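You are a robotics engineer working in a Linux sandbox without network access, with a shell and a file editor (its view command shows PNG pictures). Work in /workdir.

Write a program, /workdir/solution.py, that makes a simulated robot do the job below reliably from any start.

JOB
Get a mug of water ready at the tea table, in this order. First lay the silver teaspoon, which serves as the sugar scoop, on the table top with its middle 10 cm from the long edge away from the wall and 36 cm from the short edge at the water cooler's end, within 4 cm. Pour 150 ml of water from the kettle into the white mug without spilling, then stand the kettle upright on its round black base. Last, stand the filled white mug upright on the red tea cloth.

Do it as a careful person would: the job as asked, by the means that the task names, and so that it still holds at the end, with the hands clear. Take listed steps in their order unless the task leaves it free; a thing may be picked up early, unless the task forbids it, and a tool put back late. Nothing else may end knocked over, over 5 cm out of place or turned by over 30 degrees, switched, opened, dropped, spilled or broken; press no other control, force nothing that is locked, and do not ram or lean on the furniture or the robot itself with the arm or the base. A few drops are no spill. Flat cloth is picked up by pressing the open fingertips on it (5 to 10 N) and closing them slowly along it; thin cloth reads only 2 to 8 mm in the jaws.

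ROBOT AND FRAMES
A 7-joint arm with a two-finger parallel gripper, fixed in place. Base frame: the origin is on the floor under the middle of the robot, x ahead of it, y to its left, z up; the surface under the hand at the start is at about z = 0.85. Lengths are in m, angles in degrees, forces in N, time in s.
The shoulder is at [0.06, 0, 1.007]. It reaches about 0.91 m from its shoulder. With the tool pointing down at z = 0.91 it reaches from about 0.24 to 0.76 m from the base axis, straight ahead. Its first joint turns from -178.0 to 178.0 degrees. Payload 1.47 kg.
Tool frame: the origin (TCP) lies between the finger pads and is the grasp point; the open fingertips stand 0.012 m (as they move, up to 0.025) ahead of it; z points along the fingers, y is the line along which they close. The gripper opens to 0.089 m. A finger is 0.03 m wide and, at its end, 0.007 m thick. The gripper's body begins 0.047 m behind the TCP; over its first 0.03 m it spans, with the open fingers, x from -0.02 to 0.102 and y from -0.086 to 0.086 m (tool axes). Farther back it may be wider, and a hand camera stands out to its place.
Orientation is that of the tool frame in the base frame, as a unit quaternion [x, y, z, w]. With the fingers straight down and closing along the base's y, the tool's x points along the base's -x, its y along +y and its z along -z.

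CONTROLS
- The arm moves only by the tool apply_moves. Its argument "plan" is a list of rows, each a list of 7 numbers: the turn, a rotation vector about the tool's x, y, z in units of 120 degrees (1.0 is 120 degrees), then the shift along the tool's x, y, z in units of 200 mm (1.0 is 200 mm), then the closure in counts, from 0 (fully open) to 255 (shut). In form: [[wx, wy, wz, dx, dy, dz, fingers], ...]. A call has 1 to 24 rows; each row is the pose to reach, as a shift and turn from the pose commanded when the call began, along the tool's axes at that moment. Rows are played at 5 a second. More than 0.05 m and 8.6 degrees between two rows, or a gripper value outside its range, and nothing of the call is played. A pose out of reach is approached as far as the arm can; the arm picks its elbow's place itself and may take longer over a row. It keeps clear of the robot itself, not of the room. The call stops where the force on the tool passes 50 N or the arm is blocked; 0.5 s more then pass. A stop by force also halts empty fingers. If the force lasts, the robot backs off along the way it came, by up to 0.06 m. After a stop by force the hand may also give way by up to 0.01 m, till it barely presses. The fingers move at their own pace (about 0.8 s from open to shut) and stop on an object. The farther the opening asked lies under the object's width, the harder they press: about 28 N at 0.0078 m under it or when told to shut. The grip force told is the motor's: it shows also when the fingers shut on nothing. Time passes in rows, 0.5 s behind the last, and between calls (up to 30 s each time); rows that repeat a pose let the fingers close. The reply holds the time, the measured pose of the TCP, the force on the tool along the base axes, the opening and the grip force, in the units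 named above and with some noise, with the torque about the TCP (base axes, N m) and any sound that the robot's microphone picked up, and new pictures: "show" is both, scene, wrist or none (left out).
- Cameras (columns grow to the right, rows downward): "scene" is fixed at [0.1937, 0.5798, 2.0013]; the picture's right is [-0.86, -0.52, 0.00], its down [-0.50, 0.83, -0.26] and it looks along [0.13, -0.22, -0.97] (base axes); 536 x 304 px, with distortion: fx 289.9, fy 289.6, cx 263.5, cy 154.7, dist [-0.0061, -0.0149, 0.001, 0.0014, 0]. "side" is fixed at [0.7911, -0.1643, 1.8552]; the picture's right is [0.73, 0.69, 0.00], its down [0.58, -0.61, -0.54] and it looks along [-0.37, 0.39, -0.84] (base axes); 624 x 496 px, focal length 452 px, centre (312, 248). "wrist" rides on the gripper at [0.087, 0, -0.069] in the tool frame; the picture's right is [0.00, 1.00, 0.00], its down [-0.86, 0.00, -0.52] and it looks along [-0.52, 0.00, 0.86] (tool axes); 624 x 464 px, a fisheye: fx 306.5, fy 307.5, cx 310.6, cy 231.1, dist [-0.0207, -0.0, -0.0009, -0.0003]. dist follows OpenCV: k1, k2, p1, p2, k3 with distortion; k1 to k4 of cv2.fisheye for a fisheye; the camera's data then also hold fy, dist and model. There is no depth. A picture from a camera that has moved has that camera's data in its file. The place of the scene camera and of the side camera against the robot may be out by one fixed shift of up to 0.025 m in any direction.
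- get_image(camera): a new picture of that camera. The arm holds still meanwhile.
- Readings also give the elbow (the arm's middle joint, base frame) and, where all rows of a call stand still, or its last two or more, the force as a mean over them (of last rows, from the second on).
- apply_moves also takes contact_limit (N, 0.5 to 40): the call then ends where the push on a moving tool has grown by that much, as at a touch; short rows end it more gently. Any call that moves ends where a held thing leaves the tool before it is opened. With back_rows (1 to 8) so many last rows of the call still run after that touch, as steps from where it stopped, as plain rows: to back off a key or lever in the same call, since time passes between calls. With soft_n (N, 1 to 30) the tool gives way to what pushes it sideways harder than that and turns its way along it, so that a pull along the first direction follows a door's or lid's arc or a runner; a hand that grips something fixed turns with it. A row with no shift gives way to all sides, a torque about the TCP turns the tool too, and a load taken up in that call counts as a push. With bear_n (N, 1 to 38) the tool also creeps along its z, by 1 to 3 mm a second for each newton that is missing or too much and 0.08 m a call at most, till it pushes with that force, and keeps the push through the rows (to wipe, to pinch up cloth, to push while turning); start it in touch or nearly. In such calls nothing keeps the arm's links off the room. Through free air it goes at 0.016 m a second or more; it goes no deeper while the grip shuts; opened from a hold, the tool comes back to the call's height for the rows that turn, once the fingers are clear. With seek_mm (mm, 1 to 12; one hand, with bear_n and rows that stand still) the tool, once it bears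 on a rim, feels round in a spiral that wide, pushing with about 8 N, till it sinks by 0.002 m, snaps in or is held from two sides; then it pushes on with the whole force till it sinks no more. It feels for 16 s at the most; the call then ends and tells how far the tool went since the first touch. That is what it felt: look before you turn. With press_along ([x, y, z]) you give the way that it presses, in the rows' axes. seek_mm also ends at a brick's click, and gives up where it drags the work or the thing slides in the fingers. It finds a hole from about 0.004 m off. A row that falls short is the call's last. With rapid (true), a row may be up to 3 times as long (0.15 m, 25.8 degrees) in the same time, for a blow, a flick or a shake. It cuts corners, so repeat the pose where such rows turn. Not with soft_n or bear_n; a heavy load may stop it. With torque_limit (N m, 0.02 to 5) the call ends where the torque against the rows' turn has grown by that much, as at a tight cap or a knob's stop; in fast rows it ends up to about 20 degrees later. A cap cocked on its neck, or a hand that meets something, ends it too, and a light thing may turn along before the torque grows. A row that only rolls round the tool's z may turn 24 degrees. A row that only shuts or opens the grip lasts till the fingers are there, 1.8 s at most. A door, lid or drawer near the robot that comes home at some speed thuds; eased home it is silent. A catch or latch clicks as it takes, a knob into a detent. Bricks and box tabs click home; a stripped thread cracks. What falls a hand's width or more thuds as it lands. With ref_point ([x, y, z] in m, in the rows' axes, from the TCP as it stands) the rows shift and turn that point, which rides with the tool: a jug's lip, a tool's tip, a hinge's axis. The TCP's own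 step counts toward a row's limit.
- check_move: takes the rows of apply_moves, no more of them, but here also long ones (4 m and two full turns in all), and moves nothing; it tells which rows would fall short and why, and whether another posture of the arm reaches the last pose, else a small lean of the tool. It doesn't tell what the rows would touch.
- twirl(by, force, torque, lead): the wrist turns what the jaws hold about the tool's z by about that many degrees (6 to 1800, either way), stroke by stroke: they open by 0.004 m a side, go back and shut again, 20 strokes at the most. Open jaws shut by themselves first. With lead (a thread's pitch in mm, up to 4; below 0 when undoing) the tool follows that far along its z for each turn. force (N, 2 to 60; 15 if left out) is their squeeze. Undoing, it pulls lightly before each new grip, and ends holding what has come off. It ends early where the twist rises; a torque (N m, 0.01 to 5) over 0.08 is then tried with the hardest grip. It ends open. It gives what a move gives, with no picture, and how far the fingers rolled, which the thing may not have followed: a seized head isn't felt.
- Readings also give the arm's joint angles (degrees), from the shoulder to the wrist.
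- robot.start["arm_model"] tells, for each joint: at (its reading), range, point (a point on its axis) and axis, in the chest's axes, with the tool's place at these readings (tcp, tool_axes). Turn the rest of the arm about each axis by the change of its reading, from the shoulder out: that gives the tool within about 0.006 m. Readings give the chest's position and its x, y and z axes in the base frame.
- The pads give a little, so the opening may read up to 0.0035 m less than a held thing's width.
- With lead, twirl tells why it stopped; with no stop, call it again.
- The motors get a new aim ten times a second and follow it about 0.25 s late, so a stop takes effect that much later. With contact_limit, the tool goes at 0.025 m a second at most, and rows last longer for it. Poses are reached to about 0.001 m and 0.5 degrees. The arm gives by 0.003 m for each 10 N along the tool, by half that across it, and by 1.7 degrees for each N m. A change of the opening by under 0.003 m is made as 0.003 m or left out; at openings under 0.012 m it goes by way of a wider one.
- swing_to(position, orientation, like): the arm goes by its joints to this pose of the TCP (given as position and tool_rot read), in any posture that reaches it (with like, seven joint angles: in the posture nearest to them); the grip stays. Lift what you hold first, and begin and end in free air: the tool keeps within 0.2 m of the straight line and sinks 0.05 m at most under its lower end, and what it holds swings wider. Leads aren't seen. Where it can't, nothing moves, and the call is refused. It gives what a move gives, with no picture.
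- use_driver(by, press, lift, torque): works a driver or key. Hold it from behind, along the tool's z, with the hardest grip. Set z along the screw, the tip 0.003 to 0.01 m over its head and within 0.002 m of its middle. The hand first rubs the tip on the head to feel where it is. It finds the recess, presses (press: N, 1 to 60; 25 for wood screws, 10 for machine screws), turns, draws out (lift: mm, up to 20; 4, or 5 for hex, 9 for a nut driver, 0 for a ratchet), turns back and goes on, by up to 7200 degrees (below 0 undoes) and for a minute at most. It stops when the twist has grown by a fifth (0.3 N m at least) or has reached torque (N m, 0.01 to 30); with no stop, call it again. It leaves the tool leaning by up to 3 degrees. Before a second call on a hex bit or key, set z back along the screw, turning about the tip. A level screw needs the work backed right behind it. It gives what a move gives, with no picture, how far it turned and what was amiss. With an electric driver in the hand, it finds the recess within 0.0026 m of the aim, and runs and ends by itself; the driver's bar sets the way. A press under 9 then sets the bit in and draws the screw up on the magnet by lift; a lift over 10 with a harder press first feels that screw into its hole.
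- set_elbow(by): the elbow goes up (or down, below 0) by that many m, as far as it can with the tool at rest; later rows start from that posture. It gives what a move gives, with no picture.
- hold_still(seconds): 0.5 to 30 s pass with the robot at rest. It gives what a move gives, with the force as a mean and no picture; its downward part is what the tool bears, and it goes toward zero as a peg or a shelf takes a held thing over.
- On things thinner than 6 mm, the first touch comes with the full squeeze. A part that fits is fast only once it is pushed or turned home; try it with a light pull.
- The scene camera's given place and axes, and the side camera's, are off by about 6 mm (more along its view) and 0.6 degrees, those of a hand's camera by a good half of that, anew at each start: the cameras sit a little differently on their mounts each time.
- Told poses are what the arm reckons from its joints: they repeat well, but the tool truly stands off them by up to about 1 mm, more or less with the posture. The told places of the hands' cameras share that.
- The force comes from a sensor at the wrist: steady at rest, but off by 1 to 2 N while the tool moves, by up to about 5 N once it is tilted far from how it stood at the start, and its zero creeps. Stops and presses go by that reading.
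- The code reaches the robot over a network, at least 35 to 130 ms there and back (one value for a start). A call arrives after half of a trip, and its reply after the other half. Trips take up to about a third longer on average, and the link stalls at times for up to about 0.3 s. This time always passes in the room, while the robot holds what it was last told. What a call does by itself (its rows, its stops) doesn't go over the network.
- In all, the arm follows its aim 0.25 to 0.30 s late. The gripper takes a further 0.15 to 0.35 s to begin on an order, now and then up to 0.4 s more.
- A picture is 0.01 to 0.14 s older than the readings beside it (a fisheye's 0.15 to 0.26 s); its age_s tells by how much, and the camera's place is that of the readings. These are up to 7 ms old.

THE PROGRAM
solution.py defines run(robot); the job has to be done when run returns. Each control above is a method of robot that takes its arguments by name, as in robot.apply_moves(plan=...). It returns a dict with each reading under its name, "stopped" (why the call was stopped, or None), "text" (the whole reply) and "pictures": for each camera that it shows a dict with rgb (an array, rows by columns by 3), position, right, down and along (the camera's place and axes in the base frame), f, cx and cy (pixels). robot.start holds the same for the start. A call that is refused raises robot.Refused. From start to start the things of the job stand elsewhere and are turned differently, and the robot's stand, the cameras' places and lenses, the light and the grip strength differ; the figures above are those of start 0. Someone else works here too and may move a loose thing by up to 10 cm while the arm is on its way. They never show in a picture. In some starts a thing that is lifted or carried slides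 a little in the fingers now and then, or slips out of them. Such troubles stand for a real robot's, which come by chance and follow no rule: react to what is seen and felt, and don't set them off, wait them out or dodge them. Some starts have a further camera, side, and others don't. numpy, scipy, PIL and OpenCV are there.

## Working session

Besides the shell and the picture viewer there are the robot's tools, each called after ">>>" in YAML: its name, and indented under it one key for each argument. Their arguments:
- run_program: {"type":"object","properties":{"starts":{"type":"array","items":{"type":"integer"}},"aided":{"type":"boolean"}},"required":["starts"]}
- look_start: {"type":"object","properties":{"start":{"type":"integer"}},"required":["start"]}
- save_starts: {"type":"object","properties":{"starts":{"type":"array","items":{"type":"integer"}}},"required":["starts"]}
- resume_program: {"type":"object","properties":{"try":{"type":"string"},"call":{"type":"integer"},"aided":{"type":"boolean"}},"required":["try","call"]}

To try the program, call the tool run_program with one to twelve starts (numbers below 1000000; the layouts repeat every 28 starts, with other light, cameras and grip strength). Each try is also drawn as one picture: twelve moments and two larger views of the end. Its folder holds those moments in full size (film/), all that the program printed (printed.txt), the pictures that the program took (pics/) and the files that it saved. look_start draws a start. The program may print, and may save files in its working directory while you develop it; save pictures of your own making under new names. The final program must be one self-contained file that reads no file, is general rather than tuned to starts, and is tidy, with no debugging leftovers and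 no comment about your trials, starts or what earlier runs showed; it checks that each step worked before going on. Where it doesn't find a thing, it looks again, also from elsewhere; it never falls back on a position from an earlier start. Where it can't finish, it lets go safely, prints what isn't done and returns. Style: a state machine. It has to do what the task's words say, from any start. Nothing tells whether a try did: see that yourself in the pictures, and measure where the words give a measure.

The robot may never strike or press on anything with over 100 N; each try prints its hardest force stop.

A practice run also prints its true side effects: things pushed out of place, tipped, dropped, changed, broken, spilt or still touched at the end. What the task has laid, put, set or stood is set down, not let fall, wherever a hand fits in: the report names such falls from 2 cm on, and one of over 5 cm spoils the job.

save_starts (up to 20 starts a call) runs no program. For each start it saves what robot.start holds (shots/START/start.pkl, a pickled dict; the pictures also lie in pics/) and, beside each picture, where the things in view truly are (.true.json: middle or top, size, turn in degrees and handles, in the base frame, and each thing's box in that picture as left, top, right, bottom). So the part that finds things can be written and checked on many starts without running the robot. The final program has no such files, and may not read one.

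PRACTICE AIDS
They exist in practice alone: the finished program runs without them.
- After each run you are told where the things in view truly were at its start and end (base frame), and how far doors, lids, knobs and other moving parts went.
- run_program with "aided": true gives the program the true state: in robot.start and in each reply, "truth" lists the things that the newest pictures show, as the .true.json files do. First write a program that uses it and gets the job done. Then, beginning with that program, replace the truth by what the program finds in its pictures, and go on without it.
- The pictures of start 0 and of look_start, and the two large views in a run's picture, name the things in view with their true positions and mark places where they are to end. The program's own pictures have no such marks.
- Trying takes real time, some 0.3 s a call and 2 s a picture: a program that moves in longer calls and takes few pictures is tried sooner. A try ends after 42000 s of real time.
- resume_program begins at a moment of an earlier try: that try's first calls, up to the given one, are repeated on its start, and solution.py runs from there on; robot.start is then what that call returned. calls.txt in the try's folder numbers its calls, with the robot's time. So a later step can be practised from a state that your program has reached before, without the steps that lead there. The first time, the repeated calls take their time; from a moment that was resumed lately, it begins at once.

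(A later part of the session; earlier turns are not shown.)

```bash
cd /workdir; cat src/a_head.py src/w_world.py src/c_plan.py
```

```text
"""Get a mug of water ready at the tea table.

A state machine lays the teaspoon down, pours 150 ml from the kettle into the white mug, stands
the kettle on its base and stands the mug on the tea cloth.

Things are found by fitting their outlines in the hand camera's pictures. Moves are chosen from
candidates that are checked for reach and for clearance. The kettle is too heavy for a plain pinch
of its handle, so it is taken from the side, with one finger through the loop. The water is
metered by weight and then checked by its level in the mug.

Units are m, rad, N and s. Points are in the robot's base frame unless said otherwise.
"""
import contextlib
import copy
import itertools
import time
from collections import Counter, namedtuple
from enum import Enum, auto

import cv2
import numpy as np
from scipy.interpolate import PchipInterpolator
from scipy.ndimage import map_coordinates
from scipy.spatial.transform import Rotation, Slerp

DEG = np.pi / 180
UP = np.array([0.0, 0.0, 1.0])

# The job.
SPOON_FROM_FRONT, SPOON_FROM_COOLER = 0.10, 0.36
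WATER_ML = 150.0
ML_PER_N = 1000 / 9.81

# The furniture, in the table's frame: x away from the cooler, y toward the wall.
TABLE_Z = 0.85
TABLE_HALF = np.array([0.46, 0.225])
WALL_Y, BOARD_Y, BOARD_Z = 0.244, 0.230, 0.27
COOLER_X, COOLER_Y = -0.50, -0.10

# The things, each in its own frame: the origin under its middle, x toward its handle or bowl.
MUG_R, MUG_INNER_R, MUG_H = 0.040, 0.036, 0.0953
MUG_BORE_R, MUG_FLOOR = 0.035, 0.0052
JAR_R, JAR_H = 0.054, 0.175
BASE_R, BASE_H, BASE_SEAT = 0.089, 0.0245, 0.016
KETTLE_R, LID_R, LID_H = 0.0775, 0.058, 0.199
HANDLE_R, COLLAR_R, COLLAR_AT = 0.0114, 0.0105, np.array([0.0574, 0, 0.179])
HANDLE_KNOTS = np.array([(x, 0, z) for x, z in (
    (0.066, 0.1792), (0.092, 0.1811), (0.1022, 0.179), (0.1133, 0.170), (0.118, 0.157),
    (0.1206, 0.121), (0.123, 0.077), (0.1173, 0.057), (0.1057, 0.0476), (0.089, 0.043))])
BAR = np.array([-np.sin(3 * DEG), 0, np.cos(3 * DEG)])
LIP, KETTLE_MIDDLE = np.array([-0.082, 0.0, 0.196]), np.array([0, 0, 0.07])
SPOON_BOWL, SPOON_SAG = np.array([0.0485, 0, 0]), 0.004
CLOTH_AREA = 0.038

# The hand, in the tool's frame.
FULL_OPENING, PAD_WIDTH = 0.089, 0.033
CAMERA_AT = np.array([0.087, 0.0, -0.069])
CAMERA_TILT = 31.1 * DEG


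class Setback(Exception):
    """A step did not work out."""


# ---------------------------------------------------------------------------------------------
# Geometry
# ---------------------------------------------------------------------------------------------

def unit(v):
    v = np.asarray(v, float)
    return v / (np.linalg.norm(v, axis=-1, keepdims=True) + 1e-12)


def wrap(angle):
    return (angle + np.pi) % (2 * np.pi) - np.pi


def heading(angle):
    """Level unit vectors at these azimuths."""
    return np.stack([np.cos(angle), np.sin(angle), np.zeros_like(angle)], -1)


def ring(radius, z, count):
    return radius * heading(np.arange(count) * 2 * np.pi / count) + z * UP


def turn(vector):
    return Rotation.from_rotvec(vector).as_matrix()


def turn_of(matrix):
    return Rotation.from_matrix(matrix).as_rotvec()


def axes(z, x):
    """The orientation with this z axis and its x axis as near to x as can be."""
    z = unit(z)
    x = unit(np.asarray(x, float) - np.dot(x, z) * z)
    return np.column_stack([x, np.cross(z, x), z])


class Pose:
    """A place p and an orientation R. With @ it acts on another pose or on points."""

    def __init__(self, p=(0, 0, 0), R=None):
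        self.p = np.array(p, float)
        self.R = np.eye(3) if R is None else np.array(R, float)

    @classmethod
    def upright(cls, x, y, yaw=0.0, z=TABLE_Z):
        return cls([x, y, z], turn(UP * yaw))

    def __matmul__(self, other):
        if isinstance(other, Pose):
            return Pose(self.p + self.R @ other.p, self.R @ other.R)
        return np.asarray(other, float) @ self.R.T + self.p

    def inverse(self):
        return Pose(-self.R.T @ self.p, self.R.T)

    def shifted(self, by):
        return Pose(self.p + by, self.R)

    def backed(self, by):
        return self.shifted(-by * self.R[:, 2])

    def at_height(self, z):
        return Pose([self.p[0], self.p[1], z], self.R)

    @property
    def yaw(self):
        return np.arctan2(self.R[1, 0], self.R[0, 0])

    @property
    def tilt(self):
        return np.arccos(np.clip(self.R[2, 2], -1, 1))


def apart(a, b):
    """The level distance between two poses."""
    return np.linalg.norm(a.p[:2] - b.p[:2])


def fingertip(opening):
    """How far the fingertips stand ahead of the TCP."""
    return 0.025 - 0.013 * (opening / FULL_OPENING) ** 2


def twist(a, b):
    """The turn about the vertical from pose a to pose b."""
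    q = Rotation.from_matrix(b.R @ a.R.T).as_quat()
    return wrap(2 * np.arctan2(q[2], q[3]))


def between(a, b, steps, spin=None):
    """Poses on the straight way from a to b, without a, turning by spin about the vertical."""
    spin = twist(a, b) if spin is None else spin
    part = np.arange(1, steps + 1)[:, None] / steps
    rest = turn_of(turn(-UP * spin) @ b.R @ a.R.T)
    turns = turn(part * spin * UP) @ turn(part * rest) @ a.R
    return [Pose(p, R) for p, R in zip(a.p + part * (b.p - a.p), turns)]


class World:
    """Where the things are, as last seen. others holds (pose, is a mug) for the bystanders."""

    def __init__(self):
        self.table = self.spoon = self.mug = self.kettle = self.base = self.cloth = None
        self.others = []

    def inside_edge(self, points):
        """How far inside the table's edges these points lie."""
        return np.min(TABLE_HALF - np.abs(self.table.inverse() @ points)[..., :2], -1)

    @property
    def spoon_goal(self):
        return self.table @ [SPOON_FROM_COOLER - TABLE_HALF[0], SPOON_FROM_FRONT - TABLE_HALF[1], 0]

    @property
    def spoon_on_mug(self):
        return self.spoon.p[2] > TABLE_Z + MUG_H / 2

    @property
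    def complete(self):
        return all((self.table, self.spoon, self.mug, self.kettle, self.base, self.cloth))

    @property
    def seat(self):
        return self.base.p + BASE_SEAT * UP

    @property
    def spoon_laid(self):
        return self.complete and np.linalg.norm(self.spoon.p - self.spoon_goal) < 0.032

    @property
    def kettle_seated(self):
        return self.complete and np.linalg.norm(self.kettle.p - self.seat) < 0.012

    @property
    def mug_on_cloth(self):
        return self.complete and apart(self.mug, self.cloth) < 0.048

# ---------------------------------------------------------------------------------------------
# Reach and clearance
# ---------------------------------------------------------------------------------------------

class Kinematics:
    """The arm as a chain of turning joints, worked out for many postures at once."""

    def __init__(self, start):
        model, chest = start["arm_model"], np.array(start["chest position"])
        self.home = np.radians(model["at"])
        self.range = np.radians(model["range"])
        self.range[3, 0] = 25 * DEG
        self.points = np.array(model["point"]) + chest
        self.axes = unit(model["axis"])
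        self.cross = np.cross(np.eye(3)[None], self.axes[:, None])
        self.tool = Pose(np.array(model["tcp"]) + chest, np.array(model["tool_axes"]).T)
        self.shoulder = self.points[0]

    def forward(self, q):
        """The tool's places and orientations, and the joints' points and axes."""
        R, p = np.tile(np.eye(3), (len(q), 1, 1)), np.zeros((len(q), 3))
        points, directions = [], []
        for j, angle in enumerate((q - self.home).T[:, :, None, None]):
            points.append(p + R @ self.points[j])
            directions.append(R @ self.axes[j])
            k = self.cross[j]
            R = R @ (np.eye(3) + np.sin(angle) * k + (1 - np.cos(angle)) * (k @ k))
            p = points[-1] - R @ self.points[j]
        return p + R @ self.tool.p, R @ self.tool.R, np.stack(points, 1), np.stack(directions, 1)

    def tool_at(self, posture):
        return Pose(*(part[0] for part in self.forward(posture[None])[:2]))

    def solve(self, q, places, turns, rounds, lift=0.0):
        """Postures near q for these tool poses, and how far they miss.

        Like the robot, it moves the joints as little as it can. With lift, the elbow rises.
        """
        for _ in range(rounds):
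            p, R, points, directions = self.forward(q)
            error = np.hstack([places - p, 0.3 * turn_of(turns @ R.transpose(0, 2, 1))])
            J_t = np.concatenate([np.cross(directions, p[:, None] - points), 0.3 * directions], 2)
            J = J_t.transpose(0, 2, 1)
            inverse = J_t @ np.linalg.inv(J @ J_t + 2e-4 * np.eye(6))
            ease = (-lift * q * [0, 0, 1, 0, 0, 0, 0])[..., None]
            step = (inverse @ (error[..., None] - J @ ease) + ease)[..., 0]
            q = q + step / np.maximum(1, np.abs(step).max(1, keepdims=True) / 0.4)
            if not lift:
                q = np.clip(q, *self.range.T)
        return q, np.linalg.norm(error, axis=1)

    def postures(self, poses):
        """Elbow-up postures for these tool poses."""
        places, turns = np.array([a.p for a in poses]), np.array([a.R for a in poses])
        wrists = places - 0.2 * turns[:, :, 2] - self.shoulder
        q = np.tile(np.radians([0, -5, 0, 105, 0, 70, 0]), (len(poses), 1))
        q[:, 0] = np.arctan2(wrists[:, 1], wrists[:, 0])
        left = Rotation.from_matrix(self.forward(q)[1].transpose(0, 2, 1) @ turns).as_quat()
        q[:, 6] = wrap(2 * np.arctan2(left[:, 2], left[:, 3]))
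        q = self.solve(q, places, turns, 24, lift=0.2)[0]
        q[:, 6] = wrap(q[:, 6])
        return q

    def slack(self, q):
        """How far each posture is from a joint's limit and from the stretched arm."""
        return np.minimum(q - self.range[:, 0], self.range[:, 1] - q).min(1)


def hand_balls(opening):
    """The hand with its camera and the wrist as balls (x, y, z, radius) in the tool's frame."""
    half, tip = opening / 2, fingertip(opening)
    balls = [(*CAMERA_AT, 0.024), (0.068, 0, -0.10, 0.012), (0.048, 0, -0.125, 0.014)]
    balls += [(0, 0, z, 0.045) for z in (-0.17, -0.21, -0.25)]
    for side in (-1, 1):
        balls += [(x, side * (half + 0.005), tip - back, 0.007)
                  for x in (-0.009, 0.009) for back in (0.007, 0.022, 0.037)]
        balls += [(0, side * (half + 0.022), tip - 0.055, 0.018),
                  (0, side * (0.6 * half + 0.036), -0.062, 0.016)]
        balls += [(0, side * y, z, r) for y, z, r in
                  ((0.026, -0.07, 0.025), (0.022, -0.10, 0.032), (0.014, -0.13, 0.038))]
    return np.array(balls)


def balls_of(points, radius):
    return np.column_stack([points, np.full(len(points), radius)])


def placed(pose, balls):
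    return np.column_stack([pose @ balls[:, :3], balls[:, 3]])


KETTLE_HANDLE = balls_of([(x, 0, z) for x, z in (
    (0.07, 0.178), (0.09, 0.177), (0.11, 0.17), (0.119, 0.15), (0.12, 0.13), (0.121, 0.11),
    (0.122, 0.09), (0.123, 0.07), (0.12, 0.05), (0.10, 0.045))], 0.014)
KETTLE_FITTINGS = np.array([
    (-0.072, 0, 0.188, 0.011), (-0.06, 0, 0.172, 0.012), (-0.016, 0, 0.214, 0.014),
    (0.044, -0.076, 0.022, 0.009), (0.055, -0.095, 0.025, 0.016)])
KETTLE_SHELL = np.vstack([KETTLE_HANDLE, KETTLE_FITTINGS] + [
    balls_of(ring(r, z, count), 0) for r, z, count in
    ((0.04, 0, 6), (KETTLE_R, 0, 20), (0.076, 0.05, 14), (0.071, 0.10, 14), (0.065, 0.15, 14),
     (0.06, 0.204, 12))])
MUG_HANDLE = np.array([(0.052, 0, 0.076, 0.01), (0.066, 0, 0.056, 0.013), (0.052, 0, 0.034, 0.01)])
MUG_SHELL = np.vstack([MUG_HANDLE] + [balls_of(ring(MUG_R, z, 14), 0) for z in (0, 0.05, MUG_H)])
SPOON_SHELL = np.array([(x, 0, 0.008, 0.006) for x in np.arange(-0.066, 0.02, 0.014)]
                       + [(0.038, 0, 0.008, 0.014), (0.056, 0, 0.01, 0.014)])
NO_LOAD = np.zeros((0, 4))
FOREARM, ELBOW_R = np.array([(0, 0.066), (0.07, 0.07), (0.15, 0.058), (0.25, 0.055)]), 0.08


class Obstacles:
    """The room and the things in it, less those named in without."""

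    def __init__(self, world, without=()):
        self.to_table = world.table.inverse()
        self.wall = WALL_Y
        if world.base is not None:
            self.wall = max(WALL_Y, (self.to_table @ world.base.p)[1] + BASE_R)
        self.cones, balls = [], [NO_LOAD]
        shapes = {"kettle": (KETTLE_R + 0.002, LID_R + 0.002, 0.206, KETTLE_FITTINGS),
                  "mug": (MUG_R, MUG_R, MUG_H, MUG_HANDLE),
                  "base": (BASE_R, BASE_R, BASE_H, NO_LOAD)}
        for name, (foot, head, height, extras) in shapes.items():
            pose = getattr(world, name)
            if pose is not None and name not in without:
                self.cones.append((pose.p, foot, head, height))
                balls.append(placed(pose, extras))
        for pose, is_mug in world.others:
            radius, height = (MUG_R, MUG_H) if is_mug else (JAR_R, JAR_H)
            self.cones.append((pose.p, radius, radius, height))
            balls.append(placed(pose, MUG_HANDLE if is_mug else NO_LOAD))
        if world.kettle is not None and "kettle" not in without:
            balls.append(placed(world.kettle, KETTLE_HANDLE))
        if world.spoon is not None and "spoon" not in without:
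            balls.append(placed(world.spoon, SPOON_SHELL))
        self.balls = np.vstack(balls)

    def clearance(self, centres, radii):
        """The least gap between balls (..., n, 3) and the obstacles.

        The table top counts for big balls only, since fingertips and loads are meant to reach it.
        """
        x, y, z = np.moveaxis(self.to_table @ centres, -1, 0)
        gap = np.min([self.wall - y, corner_gap(BOARD_Y - y, BOARD_Z - z),
                      corner_gap(x - COOLER_X, COOLER_Y - y),
                      corner_gap(z, -TABLE_HALF[1] - y) + (radii < 0.017)], 0)
        for foot_at, foot, head, height in self.cones:
            dx, dy, dz = np.moveaxis(centres - foot_at, -1, 0)
            radius = foot + (head - foot) * np.clip(dz / height, 0, 1)
            gap = np.minimum(gap, corner_gap(np.hypot(dx, dy) - radius, dz - height))
        square = (centres ** 2).sum(-1)
        for ball in self.balls:
            away = np.sqrt(np.abs(square - 2 * centres @ ball[:3] + ball[:3] @ ball[:3]))
            gap = np.minimum(gap, away - ball[3])
        return (gap - radii).min(-1)


def corner_gap(a, b):
    """The signed distance to the region where both a and b are below zero."""
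    return np.where((a > 0) & (b > 0), np.hypot(a, b), np.maximum(a, b))


# ---------------------------------------------------------------------------------------------
# Choosing moves
# ---------------------------------------------------------------------------------------------

LOW_CARRY, HIGH_CARRY = 0.06, 0.13
LIP_BEHIND, LIP_ABOVE = 0.020, 0.019
STEEPEST_POUR = 92 * DEG
KETTLE_SAG = 8 * DEG
LEAST_ROOM, AMPLE_ROOM = 0.008, 0.03
PLAIN_POSTURE = np.radians([0, -15, 0, 88, 0, 103, 0])

# How each thing is handled: the fingers' opening beside it and their widths on it, the length of
< truncated lines 376-446 >
...art.at_height(TABLE_Z + height), end.at_height(TABLE_Z + height)
    aside = np.cross(UP, unit(last.p - first.p))
    return [first] + [a.shifted(bow * np.sin(np.pi * (i + 1) / 14) * aside)
                      for i, a in enumerate(between(first, last, 14, spin))]


class Planner:
    def __init__(self, kinematics, world):
        self.kin, self.world = kinematics, world

    def room_in(self, q, balls, obstacles):
        """The room that these postures leave round the forearm and the tool's balls."""
        p, R, joints, directions = self.kin.forward(q)
        hand = p[:, None] + balls[:, :3] @ R.transpose(0, 2, 1)
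        along = directions[:, 4] * np.sign(np.sum(directions[:, 4] * (joints[:, 3] - joints[:, 5]),
                                                  1, keepdims=True))
        forearm = joints[:, 5:6] + FOREARM[:, :1] * along[:, None]
        from_column = np.linalg.norm((hand - self.kin.shoulder)[..., :2], axis=-1).min(1)
        gaps = obstacles.clearance(np.hstack([hand, forearm, joints[:, 3:4]]),
                                   np.r_[balls[:, 3], FOREARM[:, 1], ELBOW_R])
        return np.minimum(gaps, np.maximum(from_column - 0.14, (from_column - 0.116) / 4))

    def rate(self, paths, opening, obstacles, posture=None, load=NO_LOAD):
        """For tool paths of equal length: the room that each leaves, and its last posture.

        A path that comes near the end of the arm's reach counts as leaving little room.
        """
        places = np.array([[a.p for a in path] for path in paths])
        turns = np.array([[a.R for a in path] for path in paths])
        q = (self.kin.postures([path[0] for path in paths]) if posture is None
             else np.broadcast_to(posture, (len(paths), 7)))
        balls, rooms = np.vstack([hand_balls(opening), load]), np.full(len(paths), np.inf)
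        for p, R in zip(places.swapaxes(0, 1), turns.swapaxes(0, 1)):
            q, miss = self.kin.solve(q, p, R, 5)
            rooms = np.min([rooms, self.room_in(q, balls, obstacles),
                            np.where(miss < 0.003, 0.009 + 0.03 * self.kin.slack(q), -1)], 0)
        return rooms, q

    def roomier(self, pose, posture, opening, without=(), load=NO_LOAD):
        """A tool pose near this one that has more room. None if there is no need or no gain."""
        poses = [pose.shifted(by) for by in (0 * UP, 0.04 * UP, *ring(0.03, 0.015, 8))]
        rooms, _ = self.rate([[a] for a in poses], opening, Obstacles(self.world, without), posture, load)
        return poses[np.argmax(rooms)] if rooms[0] < min(LEAST_ROOM, rooms.max()) else None

    def way_to(self, start, posture, goal, opening):
        """A free path of the empty hand to goal: straight if that leaves room, else over the top.

        A path that leaves the arm twisted has as little merit as a tight one.
        """
        inward = unit((self.kin.shoulder - (start.p + goal.p) / 2) * [1, 1, 0])
        paths, costs = [], []
        for level, pull, extra in itertools.product((0, 0.22, 0.30, 0.38), (0, 0.1), (0, 1)):
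            spin = twist(start, goal)
            spin -= extra * np.copysign(2 * np.pi, spin)
            ends = [a.at_height(max(a.p[2], TABLE_Z + level)) for a in (start, goal)]
            across = [a.shifted(pull * inward * np.sin(np.pi * (i + 1) / 20))
                      for i, a in enumerate(between(*ends, 20, spin))]
            paths.append(between(start, ends[0], 4) + across + between(ends[1], goal, 4))
            costs.append(0.01 * level + 0.02 * pull + 0.001 * abs(spin))
        rooms, q = self.rate(paths, opening, Obstacles(self.world), posture)
        twisted = np.abs(q - self.kin.postures([goal])).max(1) > 75 * DEG
        return best_of(rooms, costs + 0.1 * twisted, q, paths)

    def untangling(self, start, posture, goal, opening):
        """A path up into free air, from where the arm can swing to a plain posture, fit for goal.

        The plan is (the path, that posture).
        """
        inward = unit((self.kin.shoulder - self.world.table.p) * [1, 1, 0])
        plain = PLAIN_POSTURE.copy()
        plain[[0, 6]] = np.arctan2(-inward[1], -inward[0]), self.kin.postures([goal])[0, 6]
        paths, costs, obstacles = [], [], Obstacles(self.world)
        to_middle = (self.world.table.p - start.p) * [1, 1, 0]
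        spins = np.radians([(0, 0), (0, 45), (0, -45), (45, 45), (-45, -45)])
        for level, pull, part, (early, spin) in itertools.product(
                (0.28, 0.36, 0.44), (0, 0.08, 0.16), (0, 0.4, 0.8), spins):
            top = Pose(start.p, turn(UP * early) @ start.R).at_height(TABLE_Z + level)
            end = Pose(top.p + pull * inward + part * to_middle, turn(UP * spin) @ start.R)
            paths.append(between(start, top, 7) + between(top, end, 8))
            costs.append(0.005 * (part + abs(spin)))
        rooms, q = self.rate(paths, opening, obstacles, posture)
        swings = np.array([self.room_in(np.linspace(end, plain, 24), hand_balls(opening),
                                        obstacles).min() for end in q])
        return best_of(np.minimum(rooms, swings - 0.02), costs - 0.1 * np.minimum(swings, 0.1), q,
                       [(path, plain) for path in paths])

    def view(self, target, distances, slopes, azimuth):
        """A tool pose from which the hand camera looks at target. Earlier choices are preferred."""
        poses, costs, ahead = [], [], heading(azimuth)
        for (i, distance), (j, slope) in itertools.product(enumerate(distances), enumerate(slopes)):
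            pitch = slope - CAMERA_TILT
            R = axes(ahead * np.cos(pitch) - UP * np.sin(pitch), ahead + UP)
            along = ahead * np.cos(slope) - UP * np.sin(slope)
            poses.append(Pose(target - distance * along - R @ CAMERA_AT, R))
            costs.append(0.004 * (i + j))
        rooms, q = self.rate([[a] for a in poses], FULL_OPENING, Obstacles(self.world))
        return best_of(rooms - 0.02, costs, q, poses).plan

    def reach(self, name, grips, obstacles, world):
        """For each grip: the room on the way in to a thing, and the posture there."""
        how, thing = HANDLING[name], getattr(world, name)
        return self.rate([[(thing @ grip).backed(part * how.approach) for part in (1, 0.5, 0)]
                          for grip in grips], how.opening, obstacles)

    def haul(self, name, start, grip, posture, spot, world=None):
        """How to carry a thing to this spot and leave it there. The plan is its way.

        What could slip out of the fingers is kept over the table.
        """
        world, how = world or self.world, HANDLING[name]
        plans, costs = [], []
        for offset, spin, height, bow in itertools.product(
                how.offsets, np.arange(-210, 211, 15) * DEG, how.heights, how.bows):
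            if TABLE_Z + height > spot[2] and (name == "kettle" or TABLE_Z + height > start.p[2] - 0.03):
                place = Pose(spot + offset, turn(UP * (start.yaw + spin)))
                plans.append(carrying(start, place, spin, height, bow) + [place])
                costs.append(0.6 * np.linalg.norm(offset) + 0.004 * abs(spin) + 0.05 * height
                             + 0.04 * abs(bow))
        obstacles = Obstacles(world, (name, "base") if np.allclose(spot, world.seat) else (name,))
        rooms, q = self.rate([[a @ grip for a in way] for way in plans], how.opening, obstacles,
                             posture, placed(grip.inverse(), how.shell))
        leave, _ = self.rate([[(way[-1] @ grip).backed(how.approach)] for way in plans],
                             how.opening, obstacles, q)
        if name != "kettle":
            rooms = np.minimum(rooms, world.inside_edge([[a.p for a in way[1:]] for way in plans]).min(1) - 0.02)
        return best_of(np.minimum(rooms, leave), costs, q, plans)

    def spots_near(self, place):
        """Spots on the table, well inside its edges, the nearest to this place first."""
        spots = place.at_height(TABLE_Z).p + grid(0.3, 0.3, 0.05) @ self.world.table.R.T
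        spots = sorted(spots, key=lambda spot: np.linalg.norm(spot - place.p))
        return (spot for spot in spots if self.world.inside_edge(spot) > 0.06)

    def grip_to_haul(self, name, grips, obstacles, spot, world):
        """The best of these grips to take a thing to the spot. The earlier ones are preferred."""
        rooms, q = self.reach(name, grips, obstacles, world)
        return best_of(rooms, 0.002 * np.arange(len(grips)), q, grips, lambda grip, posture: self.haul(
            name, getattr(world, name), grip, posture, spot, world))

    def spoon_grip(self, world=None):
        """How to take the spoon by its middle, with the fingertips as low as it lies."""
        world = world or self.world
        grips = [down_grip(UP * (0.0005 + 0.015 * abs(np.sin(lean))), lean, way).backed(fingertip(0))
                 for lean in np.array([0, 14, -14]) * DEG for way in (-1, 1)]
        obstacles = Obstacles(world, ("spoon", "mug") if world.spoon_on_mug else ("spoon",))
        return self.grip_to_haul("spoon", grips, obstacles, world.spoon_goal, world)

    def mug_grip(self):
        """How to take the mug from above, round its body, clear of its handle."""
        world = self.world
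        grips = [Pose(R=turn(UP * (a + b) * DEG)) @ down_grip(UP * (MUG_H - 0.022), 0, -1)
                 for a in (0, 20, -20, 40, -40) for b in (180, 0)]
        return self.grip_to_haul("mug", grips, Obstacles(world, ("mug",)), world.cloth.p, world)

    def pour(self, kettle, grip, posture, world=None):
        """From which side to pour, and still reach the base. The plan is (a Pouring, the way there)."""
        world = world or self.world
        plans, paths, costs = [], [], []
        for spin, height in itertools.product(np.arange(-195, 196, 15) * DEG,
                                              (LOW_CARRY, HIGH_CARRY)):
            pouring = Pouring(world.mug, kettle.yaw + spin, height)
            way = carrying(kettle, pouring.pose(0), spin, height, 0)
            tilting = pouring.path(0, STEEPEST_POUR)
            plans.append((pouring, way))
            paths.append([a @ grip for a in way + tilting + tilting[-3::-2]])
            costs.append(0.003 * abs(spin) + 0.05 * height)
        rooms, q = self.rate(paths, 0.024, Obstacles(world, ("kettle", "mug")), posture,
                             placed(grip.inverse(), KETTLE_SHELL))
        shells = np.array([[a @ KETTLE_SHELL[:, :3] for a in way] for _, way in plans])
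        past_mug = Obstacles(world, ("kettle",)).clearance(shells, KETTLE_SHELL[:, 3]).min(1)
        costs = costs + 0.016 * np.maximum(np.abs(q - posture)[:, :3].sum(1) - 150 * DEG, 0)
        return best_of(np.minimum(rooms, past_mug), costs, q, plans, lambda plan, end: self.haul(
            "kettle", plan[1][-1], grip, end, world.seat, world))

    def kettle_grip(self, to_pour, world=None):
        """How to take the kettle so that it can pour and reach its base. Level grips are preferred."""
        world = world or self.world

        def sequel(grip, posture):
            if to_pour:
                return self.pour(world.kettle, sagged(grip), posture, world)
            return self.haul("kettle", world.kettle, sagged(grip), posture, world.seat, world)

        rooms, q = self.reach("kettle", LOOP_GRIPS, Obstacles(world, ("kettle",)), world)
        return best_of(rooms, [0.05 * grip.R[2, 2] ** 2 for grip in LOOP_GRIPS], q, LOOP_GRIPS, sequel)

    def kettle_places(self):
        """Free places for the kettle near where it stands, the nearest first, with their turns."""
        world, start = self.world, self.world.kettle
        things, steps = Obstacles(world, ("kettle",)), np.arange(-0.18, 0.181, 0.03)
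        moves = sorted(itertools.product(steps, steps, np.arange(-180, 181, 30) * DEG),
                       key=lambda move: np.hypot(*move[:2]) + 0.04 * abs(move[2]))
        for dx, dy, spin in moves[1:]:
            end = Pose(start.p + world.table.R @ [dx, dy, 0], turn(UP * (start.yaw + spin)))
            shell = end @ KETTLE_SHELL[:, :3]
            crowds = np.linalg.norm(shell - world.spoon_goal, axis=1).min() < 0.085
            if (world.inside_edge(end.p) > KETTLE_R + 0.02
                    and things.clearance(shell, KETTLE_SHELL[:, 3]) > 0.025
                    and (world.spoon_laid or not crowds)):
                yield end.at_height(TABLE_Z), spin

    def kettle_move(self, end, spin, lifted):
        """How to get the kettle to end: lifted in a loop grip, or slid in a pinch from above.

        The plan is (the grip, the kettle's way).
        """
        start, how = self.world.kettle, HANDLING["kettle"]
        things, halfway = Obstacles(self.world, ("kettle",)), Pose(end.p, start.R)
        if lifted:
            ways = [carrying(start, end, spin, height, 0) + [end] for height in how.heights]
        else:
            ways = [between(start, end, 12, spin),
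                    between(start, halfway, 4) + between(halfway, end, 8, spin)]
        gaps = [things.clearance(np.array([a @ how.shell[:, :3] for a in way]), how.shell[:, 3]).min()
                for way in ([start], *ways)]
        ways = [way for way, gap in zip(ways, gaps[1:]) if gap > min(0.01, gaps[0] - 0.001)]
        plans = list(itertools.product(LOOP_GRIPS if lifted else PINCH_GRIPS, ways))
        if not plans:
            return NO_CHOICE
        rooms, q = self.rate([[(start @ grip).backed(how.approach)] + [a @ grip for a in [start] + way]
                              + [(end @ grip).backed(how.approach)] for grip, way in plans],
                             how.opening, things)
        return best_of(rooms + (0 if lifted else 0.006), 0.001 * np.arange(len(plans)), q, plans)

    def kettle_shift(self):
        """How to shift the kettle to where the job can be done. It is slid only if it must be."""
        world, best, tried = self.world, NO_CHOICE, []
        lifted = self.reach("kettle", LOOP_GRIPS, Obstacles(world, ("kettle",)), world)[0].max() > LEAST_ROOM
        for end, spin in self.kettle_places():
            if any(apart(end, a) < 0.05 and abs(wrap(end.yaw - a.yaw)) < 0.1 for a in tried):
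                continue
            move = self.kettle_move(end, spin, lifted)
            if move.room < LEAST_ROOM:
                continue
            tried.append(end)
            after, room = copy.copy(world), move.room
            after.kettle = end
            if not world.spoon_laid:
                room = min(room, self.spoon_grip(after).room)
                after.spoon = Pose(world.spoon_goal, world.spoon.R)
            if room > best.room:
                room = min(room, self.kettle_grip(True, after).room)
            if room > max(best.room, 0):
                best = move._replace(room=room)
            if best.room > min(0.016, move.room - 0.001) or len(tried) > 15:
                break
        return best
```

```bash
cd /workdir; sed -n 168,250p src/c_plan.py; cat src/d_arm.py
```

```text
LIP_BEHIND, LIP_ABOVE = 0.020, 0.019
STEEPEST_POUR = 92 * DEG
KETTLE_SAG = 8 * DEG
LEAST_ROOM, AMPLE_ROOM = 0.008, 0.03
PLAIN_POSTURE = np.radians([0, -15, 0, 88, 0, 103, 0])

# How each thing is handled: the fingers' opening beside it and their widths on it, the length of
# the straight approach, its balls, and the choices of height, bow and offset when it is carried.
Handling = namedtuple("Handling", "opening widths approach shell heights bows offsets")
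HANDLING = {
    "spoon": Handling(0.028, (0.003, 0.016), 0.09, SPOON_SHELL, (0.02, 0.125), (0,),
                      np.vstack([0 * UP, ring(0.011, 0, 5), ring(0.022, 0, 8)])),
    "kettle": Handling(0.046, (0.016, 0.040), 0.075, KETTLE_SHELL, (LOW_CARRY, HIGH_CARRY),
                       (0, 0.05, -0.05), [0 * UP]),
    "mug": Handling(FULL_OPENING, (0.068, 0.084), 0.10, MUG_SHELL, (0.022,), (0, 0.06, -0.06),
                    np.vstack([0 * UP, ring(0.025, 0, 4)]))}

Choice = namedtuple("Choice", "merit room posture plan")
NO_CHOICE = Choice(-np.inf, -np.inf, None, None)


def best_of(rooms, costs, postures, plans, sequel=None):
    """The plan with most room, less its cost. Ample room earns no more, and tight room is fined.

    sequel(plan, posture) gives the choice for the step after. The worse of the two steps counts.
    """
    costs = np.broadcast_to(costs, len(plans))
    merits = np.minimum(rooms, AMPLE_ROOM) - 0.1 * (rooms < LEAST_ROOM) - costs
    best = NO_CHOICE
    for i in [i for i in np.argsort(-merits, kind="stable") if rooms[i] > 0][:6]:
        merit, room = merits[i], rooms[i]
        if sequel and merit > best.merit:
            after = sequel(plans[i], postures[i])
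            merit, room = min(merit, after.merit - costs[i]), min(room, after.room)
        if merit > best.merit:
            best = Choice(merit, room, postures[i], plans[i])
    return best


def loop_grip(side, slope):
    """The tool in the kettle's frame when it takes the handle's bar from one side."""
    R = axes([0, -side * np.cos(slope), -np.sin(slope)], UP)
    return Pose([0.119, 0, 0.138], turn([0, -3 * DEG, 0]) @ R)


def down_grip(at, lean, way):
    """A grip from above, closing along y, leaning toward x, with the camera at x times way."""
    return Pose(at, axes([-np.sin(lean), 0, -np.cos(lean)], [way, 0, 0]))


def sagged(grip):
    """What a loop grip becomes once the kettle hangs in it."""
    return Pose(grip.p, turn([0, KETTLE_SAG, 0]) @ grip.R)


LOOP_GRIPS = [loop_grip(side, slope * DEG) for slope in (7, 14, 25) for side in (1, -1)]
PINCH_GRIPS = [down_grip([0.104, 0, 0.188], lean * DEG, way)
               for lean, way in ((15, -1), (3, -1), (0, 1), (-20, 1), (-41, 1))]


class Pouring(namedtuple("Pouring", "mug yaw carry")):
    """A way to pour: with the kettle's handle toward yaw and its foot at first carry high."""

    def pose(self, tilt):
        """The kettle at this tilt, with its lip as low over the mug as its foot allows."""
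        R = turn(UP * self.yaw) @ turn([0, -tilt, 0])
        foot = np.interp(tilt, [20 * DEG, 65 * DEG], [self.carry, 0.03])
        height = max(MUG_H + LIP_ABOVE, LIP[2] * np.cos(tilt) + foot)
        behind = np.interp(tilt, [0, 40 * DEG], [0.075, LIP_BEHIND])
        return Pose(self.mug.p + behind * heading(self.yaw) + height * UP - R @ LIP, R)

    def path(self, first, last, steps=10):
        return [self.pose(tilt) for tilt in np.linspace(first, last, steps + 1)]


def carrying(start, end, spin, height, bow):
    """An upright thing's way at this height from above start to above end, bowed sideways."""
    first, last = start.at_height(TABLE_Z + height), end.at_height(TABLE_Z + height)
    aside = np.cross(UP, unit(last.p - first.p))
    return [first] + [a.shifted(bow * np.sin(np.pi * (i + 1) / 14) * aside)
                      for i, a in enumerate(between(first, last, 14, spin))]




# ---------------------------------------------------------------------------------------------
# The arm
# ---------------------------------------------------------------------------------------------

Pace = namedtuple("Pace", "speed spin")
BRISK, GENTLE, SLOW = Pace(0.15, 26 * DEG), Pace(0.08, 16 * DEG), Pace(0.025, 6 * DEG)
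ROW_TIME, MOST_ROWS = 0.2, 24


def pose_in(reply):
    return Pose(reply["position"], Rotation.from_quat(reply["tool_rot"]).as_matrix())


class Arm:
    """Turns tool paths into the robot's rows, and keeps the newest readings."""

    def __init__(self, robot):
        self.robot, self.reply = robot, robot.start
        self.opening = self.reply["opening"]

    @property
    def pose(self):
        return pose_in(self.reply)

    @property
    def posture(self):
        return np.radians(self.reply["joint angles"])

    @property
    def width(self):
        return self.reply["opening"]

    @property
    def time(self):
        return self.reply["time"]

    def play(self, poses, **options):
        """One call with a row for each pose. Tells why it stopped, if it did."""
        closure = int(np.clip(round(255 * (1 - self.opening / FULL_OPENING)), 0, 255))
        steps = [self.pose.inverse() @ pose for pose in poses]
        plan = [[*(turn_of(a.R) / (120 * DEG)).tolist(), *(a.p / 0.2).tolist(), closure]
                for a in steps]
        self.reply = self.robot.apply_moves(plan=plan, **options)
        miss = poses[-1].inverse() @ self.pose
        strayed = np.linalg.norm(miss.p) > 0.015 or np.linalg.norm(turn_of(miss.R)) > 5 * DEG
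        return self.reply["stopped"] or ("the tool is off its way" if strayed else None)

    def travel(self, path, pace, **options):
        """Follows a path, easing in and out of each call. Tells why it stopped, if it did."""
        poses, times = [self.pose], [0.0]
        for pose in path:
            step = poses[-1].inverse() @ pose
            need = max(np.linalg.norm(step.p) / pace.speed,
                       np.linalg.norm(turn_of(step.R)) / pace.spin)
            poses.append(pose)
            times.append(times[-1] + need + 1e-4)
        calls = int(np.ceil(times[-1] / (ROW_TIME * (MOST_ROWS - 1))))
        rows = max(2, int(np.ceil(times[-1] / calls / ROW_TIME)))
        part = np.append(np.arange(1, rows + 1) / rows, 1)
        turns = Slerp(times, Rotation.from_matrix([a.R for a in poses]))
        for call in range(calls):
            at = np.minimum((call + part ** 2 * (3 - 2 * part)) / calls, 1) * times[-1]
            places = np.array([np.interp(at, times, x) for x in zip(*(a.p for a in poses))]).T
            stop = self.play([Pose(*a) for a in zip(places, turns(at).as_matrix())], **options)
            if stop:
                return stop
        return None

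    def move(self, path, pace=BRISK, **options):
        stop = self.travel(path, pace, **options)
        if stop:
            raise Setback(f"a move was cut short ({stop})")

    def feel(self, goal, force, speed=0.012):
        """Creeps toward goal. True if the push on the tool grew by force on the way."""
        rows = np.linalg.norm(goal.p - self.pose.p) / (speed * ROW_TIME)
        steps = between(self.pose, goal, max(1, int(np.ceil(rows))))
        return any(self.play(steps[i:i + MOST_ROWS], contact_limit=force)
                   for i in range(0, len(steps), MOST_ROWS))

    def set_opening(self, opening):
        if abs(opening - self.opening) > 0.001:
            self.opening = opening
            self.play([self.pose] * 6)

    def swing(self, pose, posture):
        orientation = Rotation.from_matrix(pose.R).as_quat()
        self.reply = self.robot.swing_to(position=pose.p.tolist(), orientation=orientation.tolist(),
                                         like=(posture / DEG).tolist())

    def raise_elbow(self):
        if self.reply["elbow"][2] < TABLE_Z + 0.33:
            self.reply = self.robot.set_elbow(by=0.2)

    def weigh(self, seconds):
        """The downward load on the tool. Its zero creeps at rest and jumps with every move."""
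        self.reply = self.robot.hold_still(seconds=seconds)
        return -self.reply["mean force"][2]

    def picture(self, camera):
        return self.robot.get_image(camera=camera)["pictures"][camera]


# ---------------------------------------------------------------------------------------------
# The water
# ---------------------------------------------------------------------------------------------

ML_PER_RAD, WEIR, ONSET_SPREAD = 28.3 / DEG, 0.036, 1.4 * DEG
READING_NOISE_ML, ZERO_CREEP_ML, ZERO_JUMP_ML = 1.8, 1.3, 19.0
MOST_PENDING, LEAD_ML, LEAST_WEIGHINGS = 120.0, 20.0, 5
WEIGHING_TIME, SETTLING_TIME, STOP_LAG = 1.0, 0.28, 0.4


def onset_tilt(weight):
    """The tilt at which a kettle of this weight begins to pour."""
    return 73.4 * DEG - 0.8 * (weight - 13.2) * ML_PER_N / ML_PER_RAD


class Meter:
    """Reckons the water poured, with a cloud of guesses that the weighings thin out.

    Tilting lifts water above the lip. This pending water runs out as over a weir, at a rate of
    WEIR * pending ** 1.5. Each guess also tracks the sensor's zero, which creeps at rest and jumps
    with every move. Amounts are in ml.
    """

    def __init__(self, tilt, onset, now):
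        self.tilt, self.time, self.weighings = tilt, now, LEAST_WEIGHINGS
        self.random = np.random.default_rng(0)
        gain, weir, late = self.random.standard_normal((3, 20000))
        self.gain, self.weir = ML_PER_RAD * (1 + 0.04 * gain), WEIR * np.exp(0.12 * weir)
        self.pending = self.gain * (tilt - onset - ONSET_SPREAD * late)
        self.gone, self.zero = np.zeros((2, len(gain)))
        self.zero_variance = 1e8

    def outflow(self, now):
        """The water that runs out from the last event until now."""
        pending = np.maximum(self.pending, 0)
        return pending - pending / (1 + self.weir * np.sqrt(pending) * (now - self.time) / 2) ** 2

    def poured(self, now):
        return np.mean(self.gone + self.outflow(now))

    def wait(self, now):
        out = self.outflow(now)
        self.pending, self.gone, self.time = self.pending - out, self.gone + out, now

    def tilted(self, began, ended, tilt):
        for now in began + (ended - began) * np.arange(1, 12, 2) / 12:
            self.wait(now)
            self.pending += self.gain * (tilt - self.tilt) / 6
        self.pending += 2 * self.random.standard_t(2, len(self.gain))
        self.zero_variance += ZERO_JUMP_ML ** 2
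        self.tilt, self.weighings = tilt, 0

    def weighed(self, now, load):
        self.wait(now)
        miss = load * ML_PER_N + self.gone - self.zero
        variance = self.zero_variance + READING_NOISE_ML ** 2
        trust = self.zero_variance / variance
        self.zero += trust * miss
        self.zero_variance = trust * READING_NOISE_ML ** 2 + ZERO_CREEP_ML ** 2
        odds = (1 + miss ** 2 / variance / 6) ** -3.5
        keep = self.random.choice(len(odds), len(odds), p=odds / odds.sum())
        self.gain, self.weir, self.pending, self.gone, self.zero = (
            part[keep] for part in (self.gain, self.weir, self.pending, self.gone, self.zero))
        self.pending += 0.3 * self.random.standard_t(2, len(keep))
        self.weighings += 1

    def next_step(self, wanted):
        """How much farther to tilt now, for a gentle stream that ends at the wanted amount."""
        lacking = wanted + LEAD_ML - np.mean(self.gone + self.pending)
        most = min(MOST_PENDING, wanted + LEAD_ML)
        safe = most - np.percentile(self.pending, 95)
        settled = self.weighings >= LEAST_WEIGHINGS or self.weighings > 1 and self.pending.mean() < 0
        worth_it = lacking > LEAD_ML / 2 and safe > min(lacking, 0.45 * most)
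        return min(lacking, safe) / ML_PER_RAD if settled and worth_it else 0.0

    def time_to_stop(self, wanted, now):
        """In how many seconds to tilt back, or None if there is time for another weighing."""
        waits = np.arange(0, WEIGHING_TIME + 0.25, 0.1)
        return next((wait for wait in waits if self.poured(now + wait + STOP_LAG) >= wanted), None)
```

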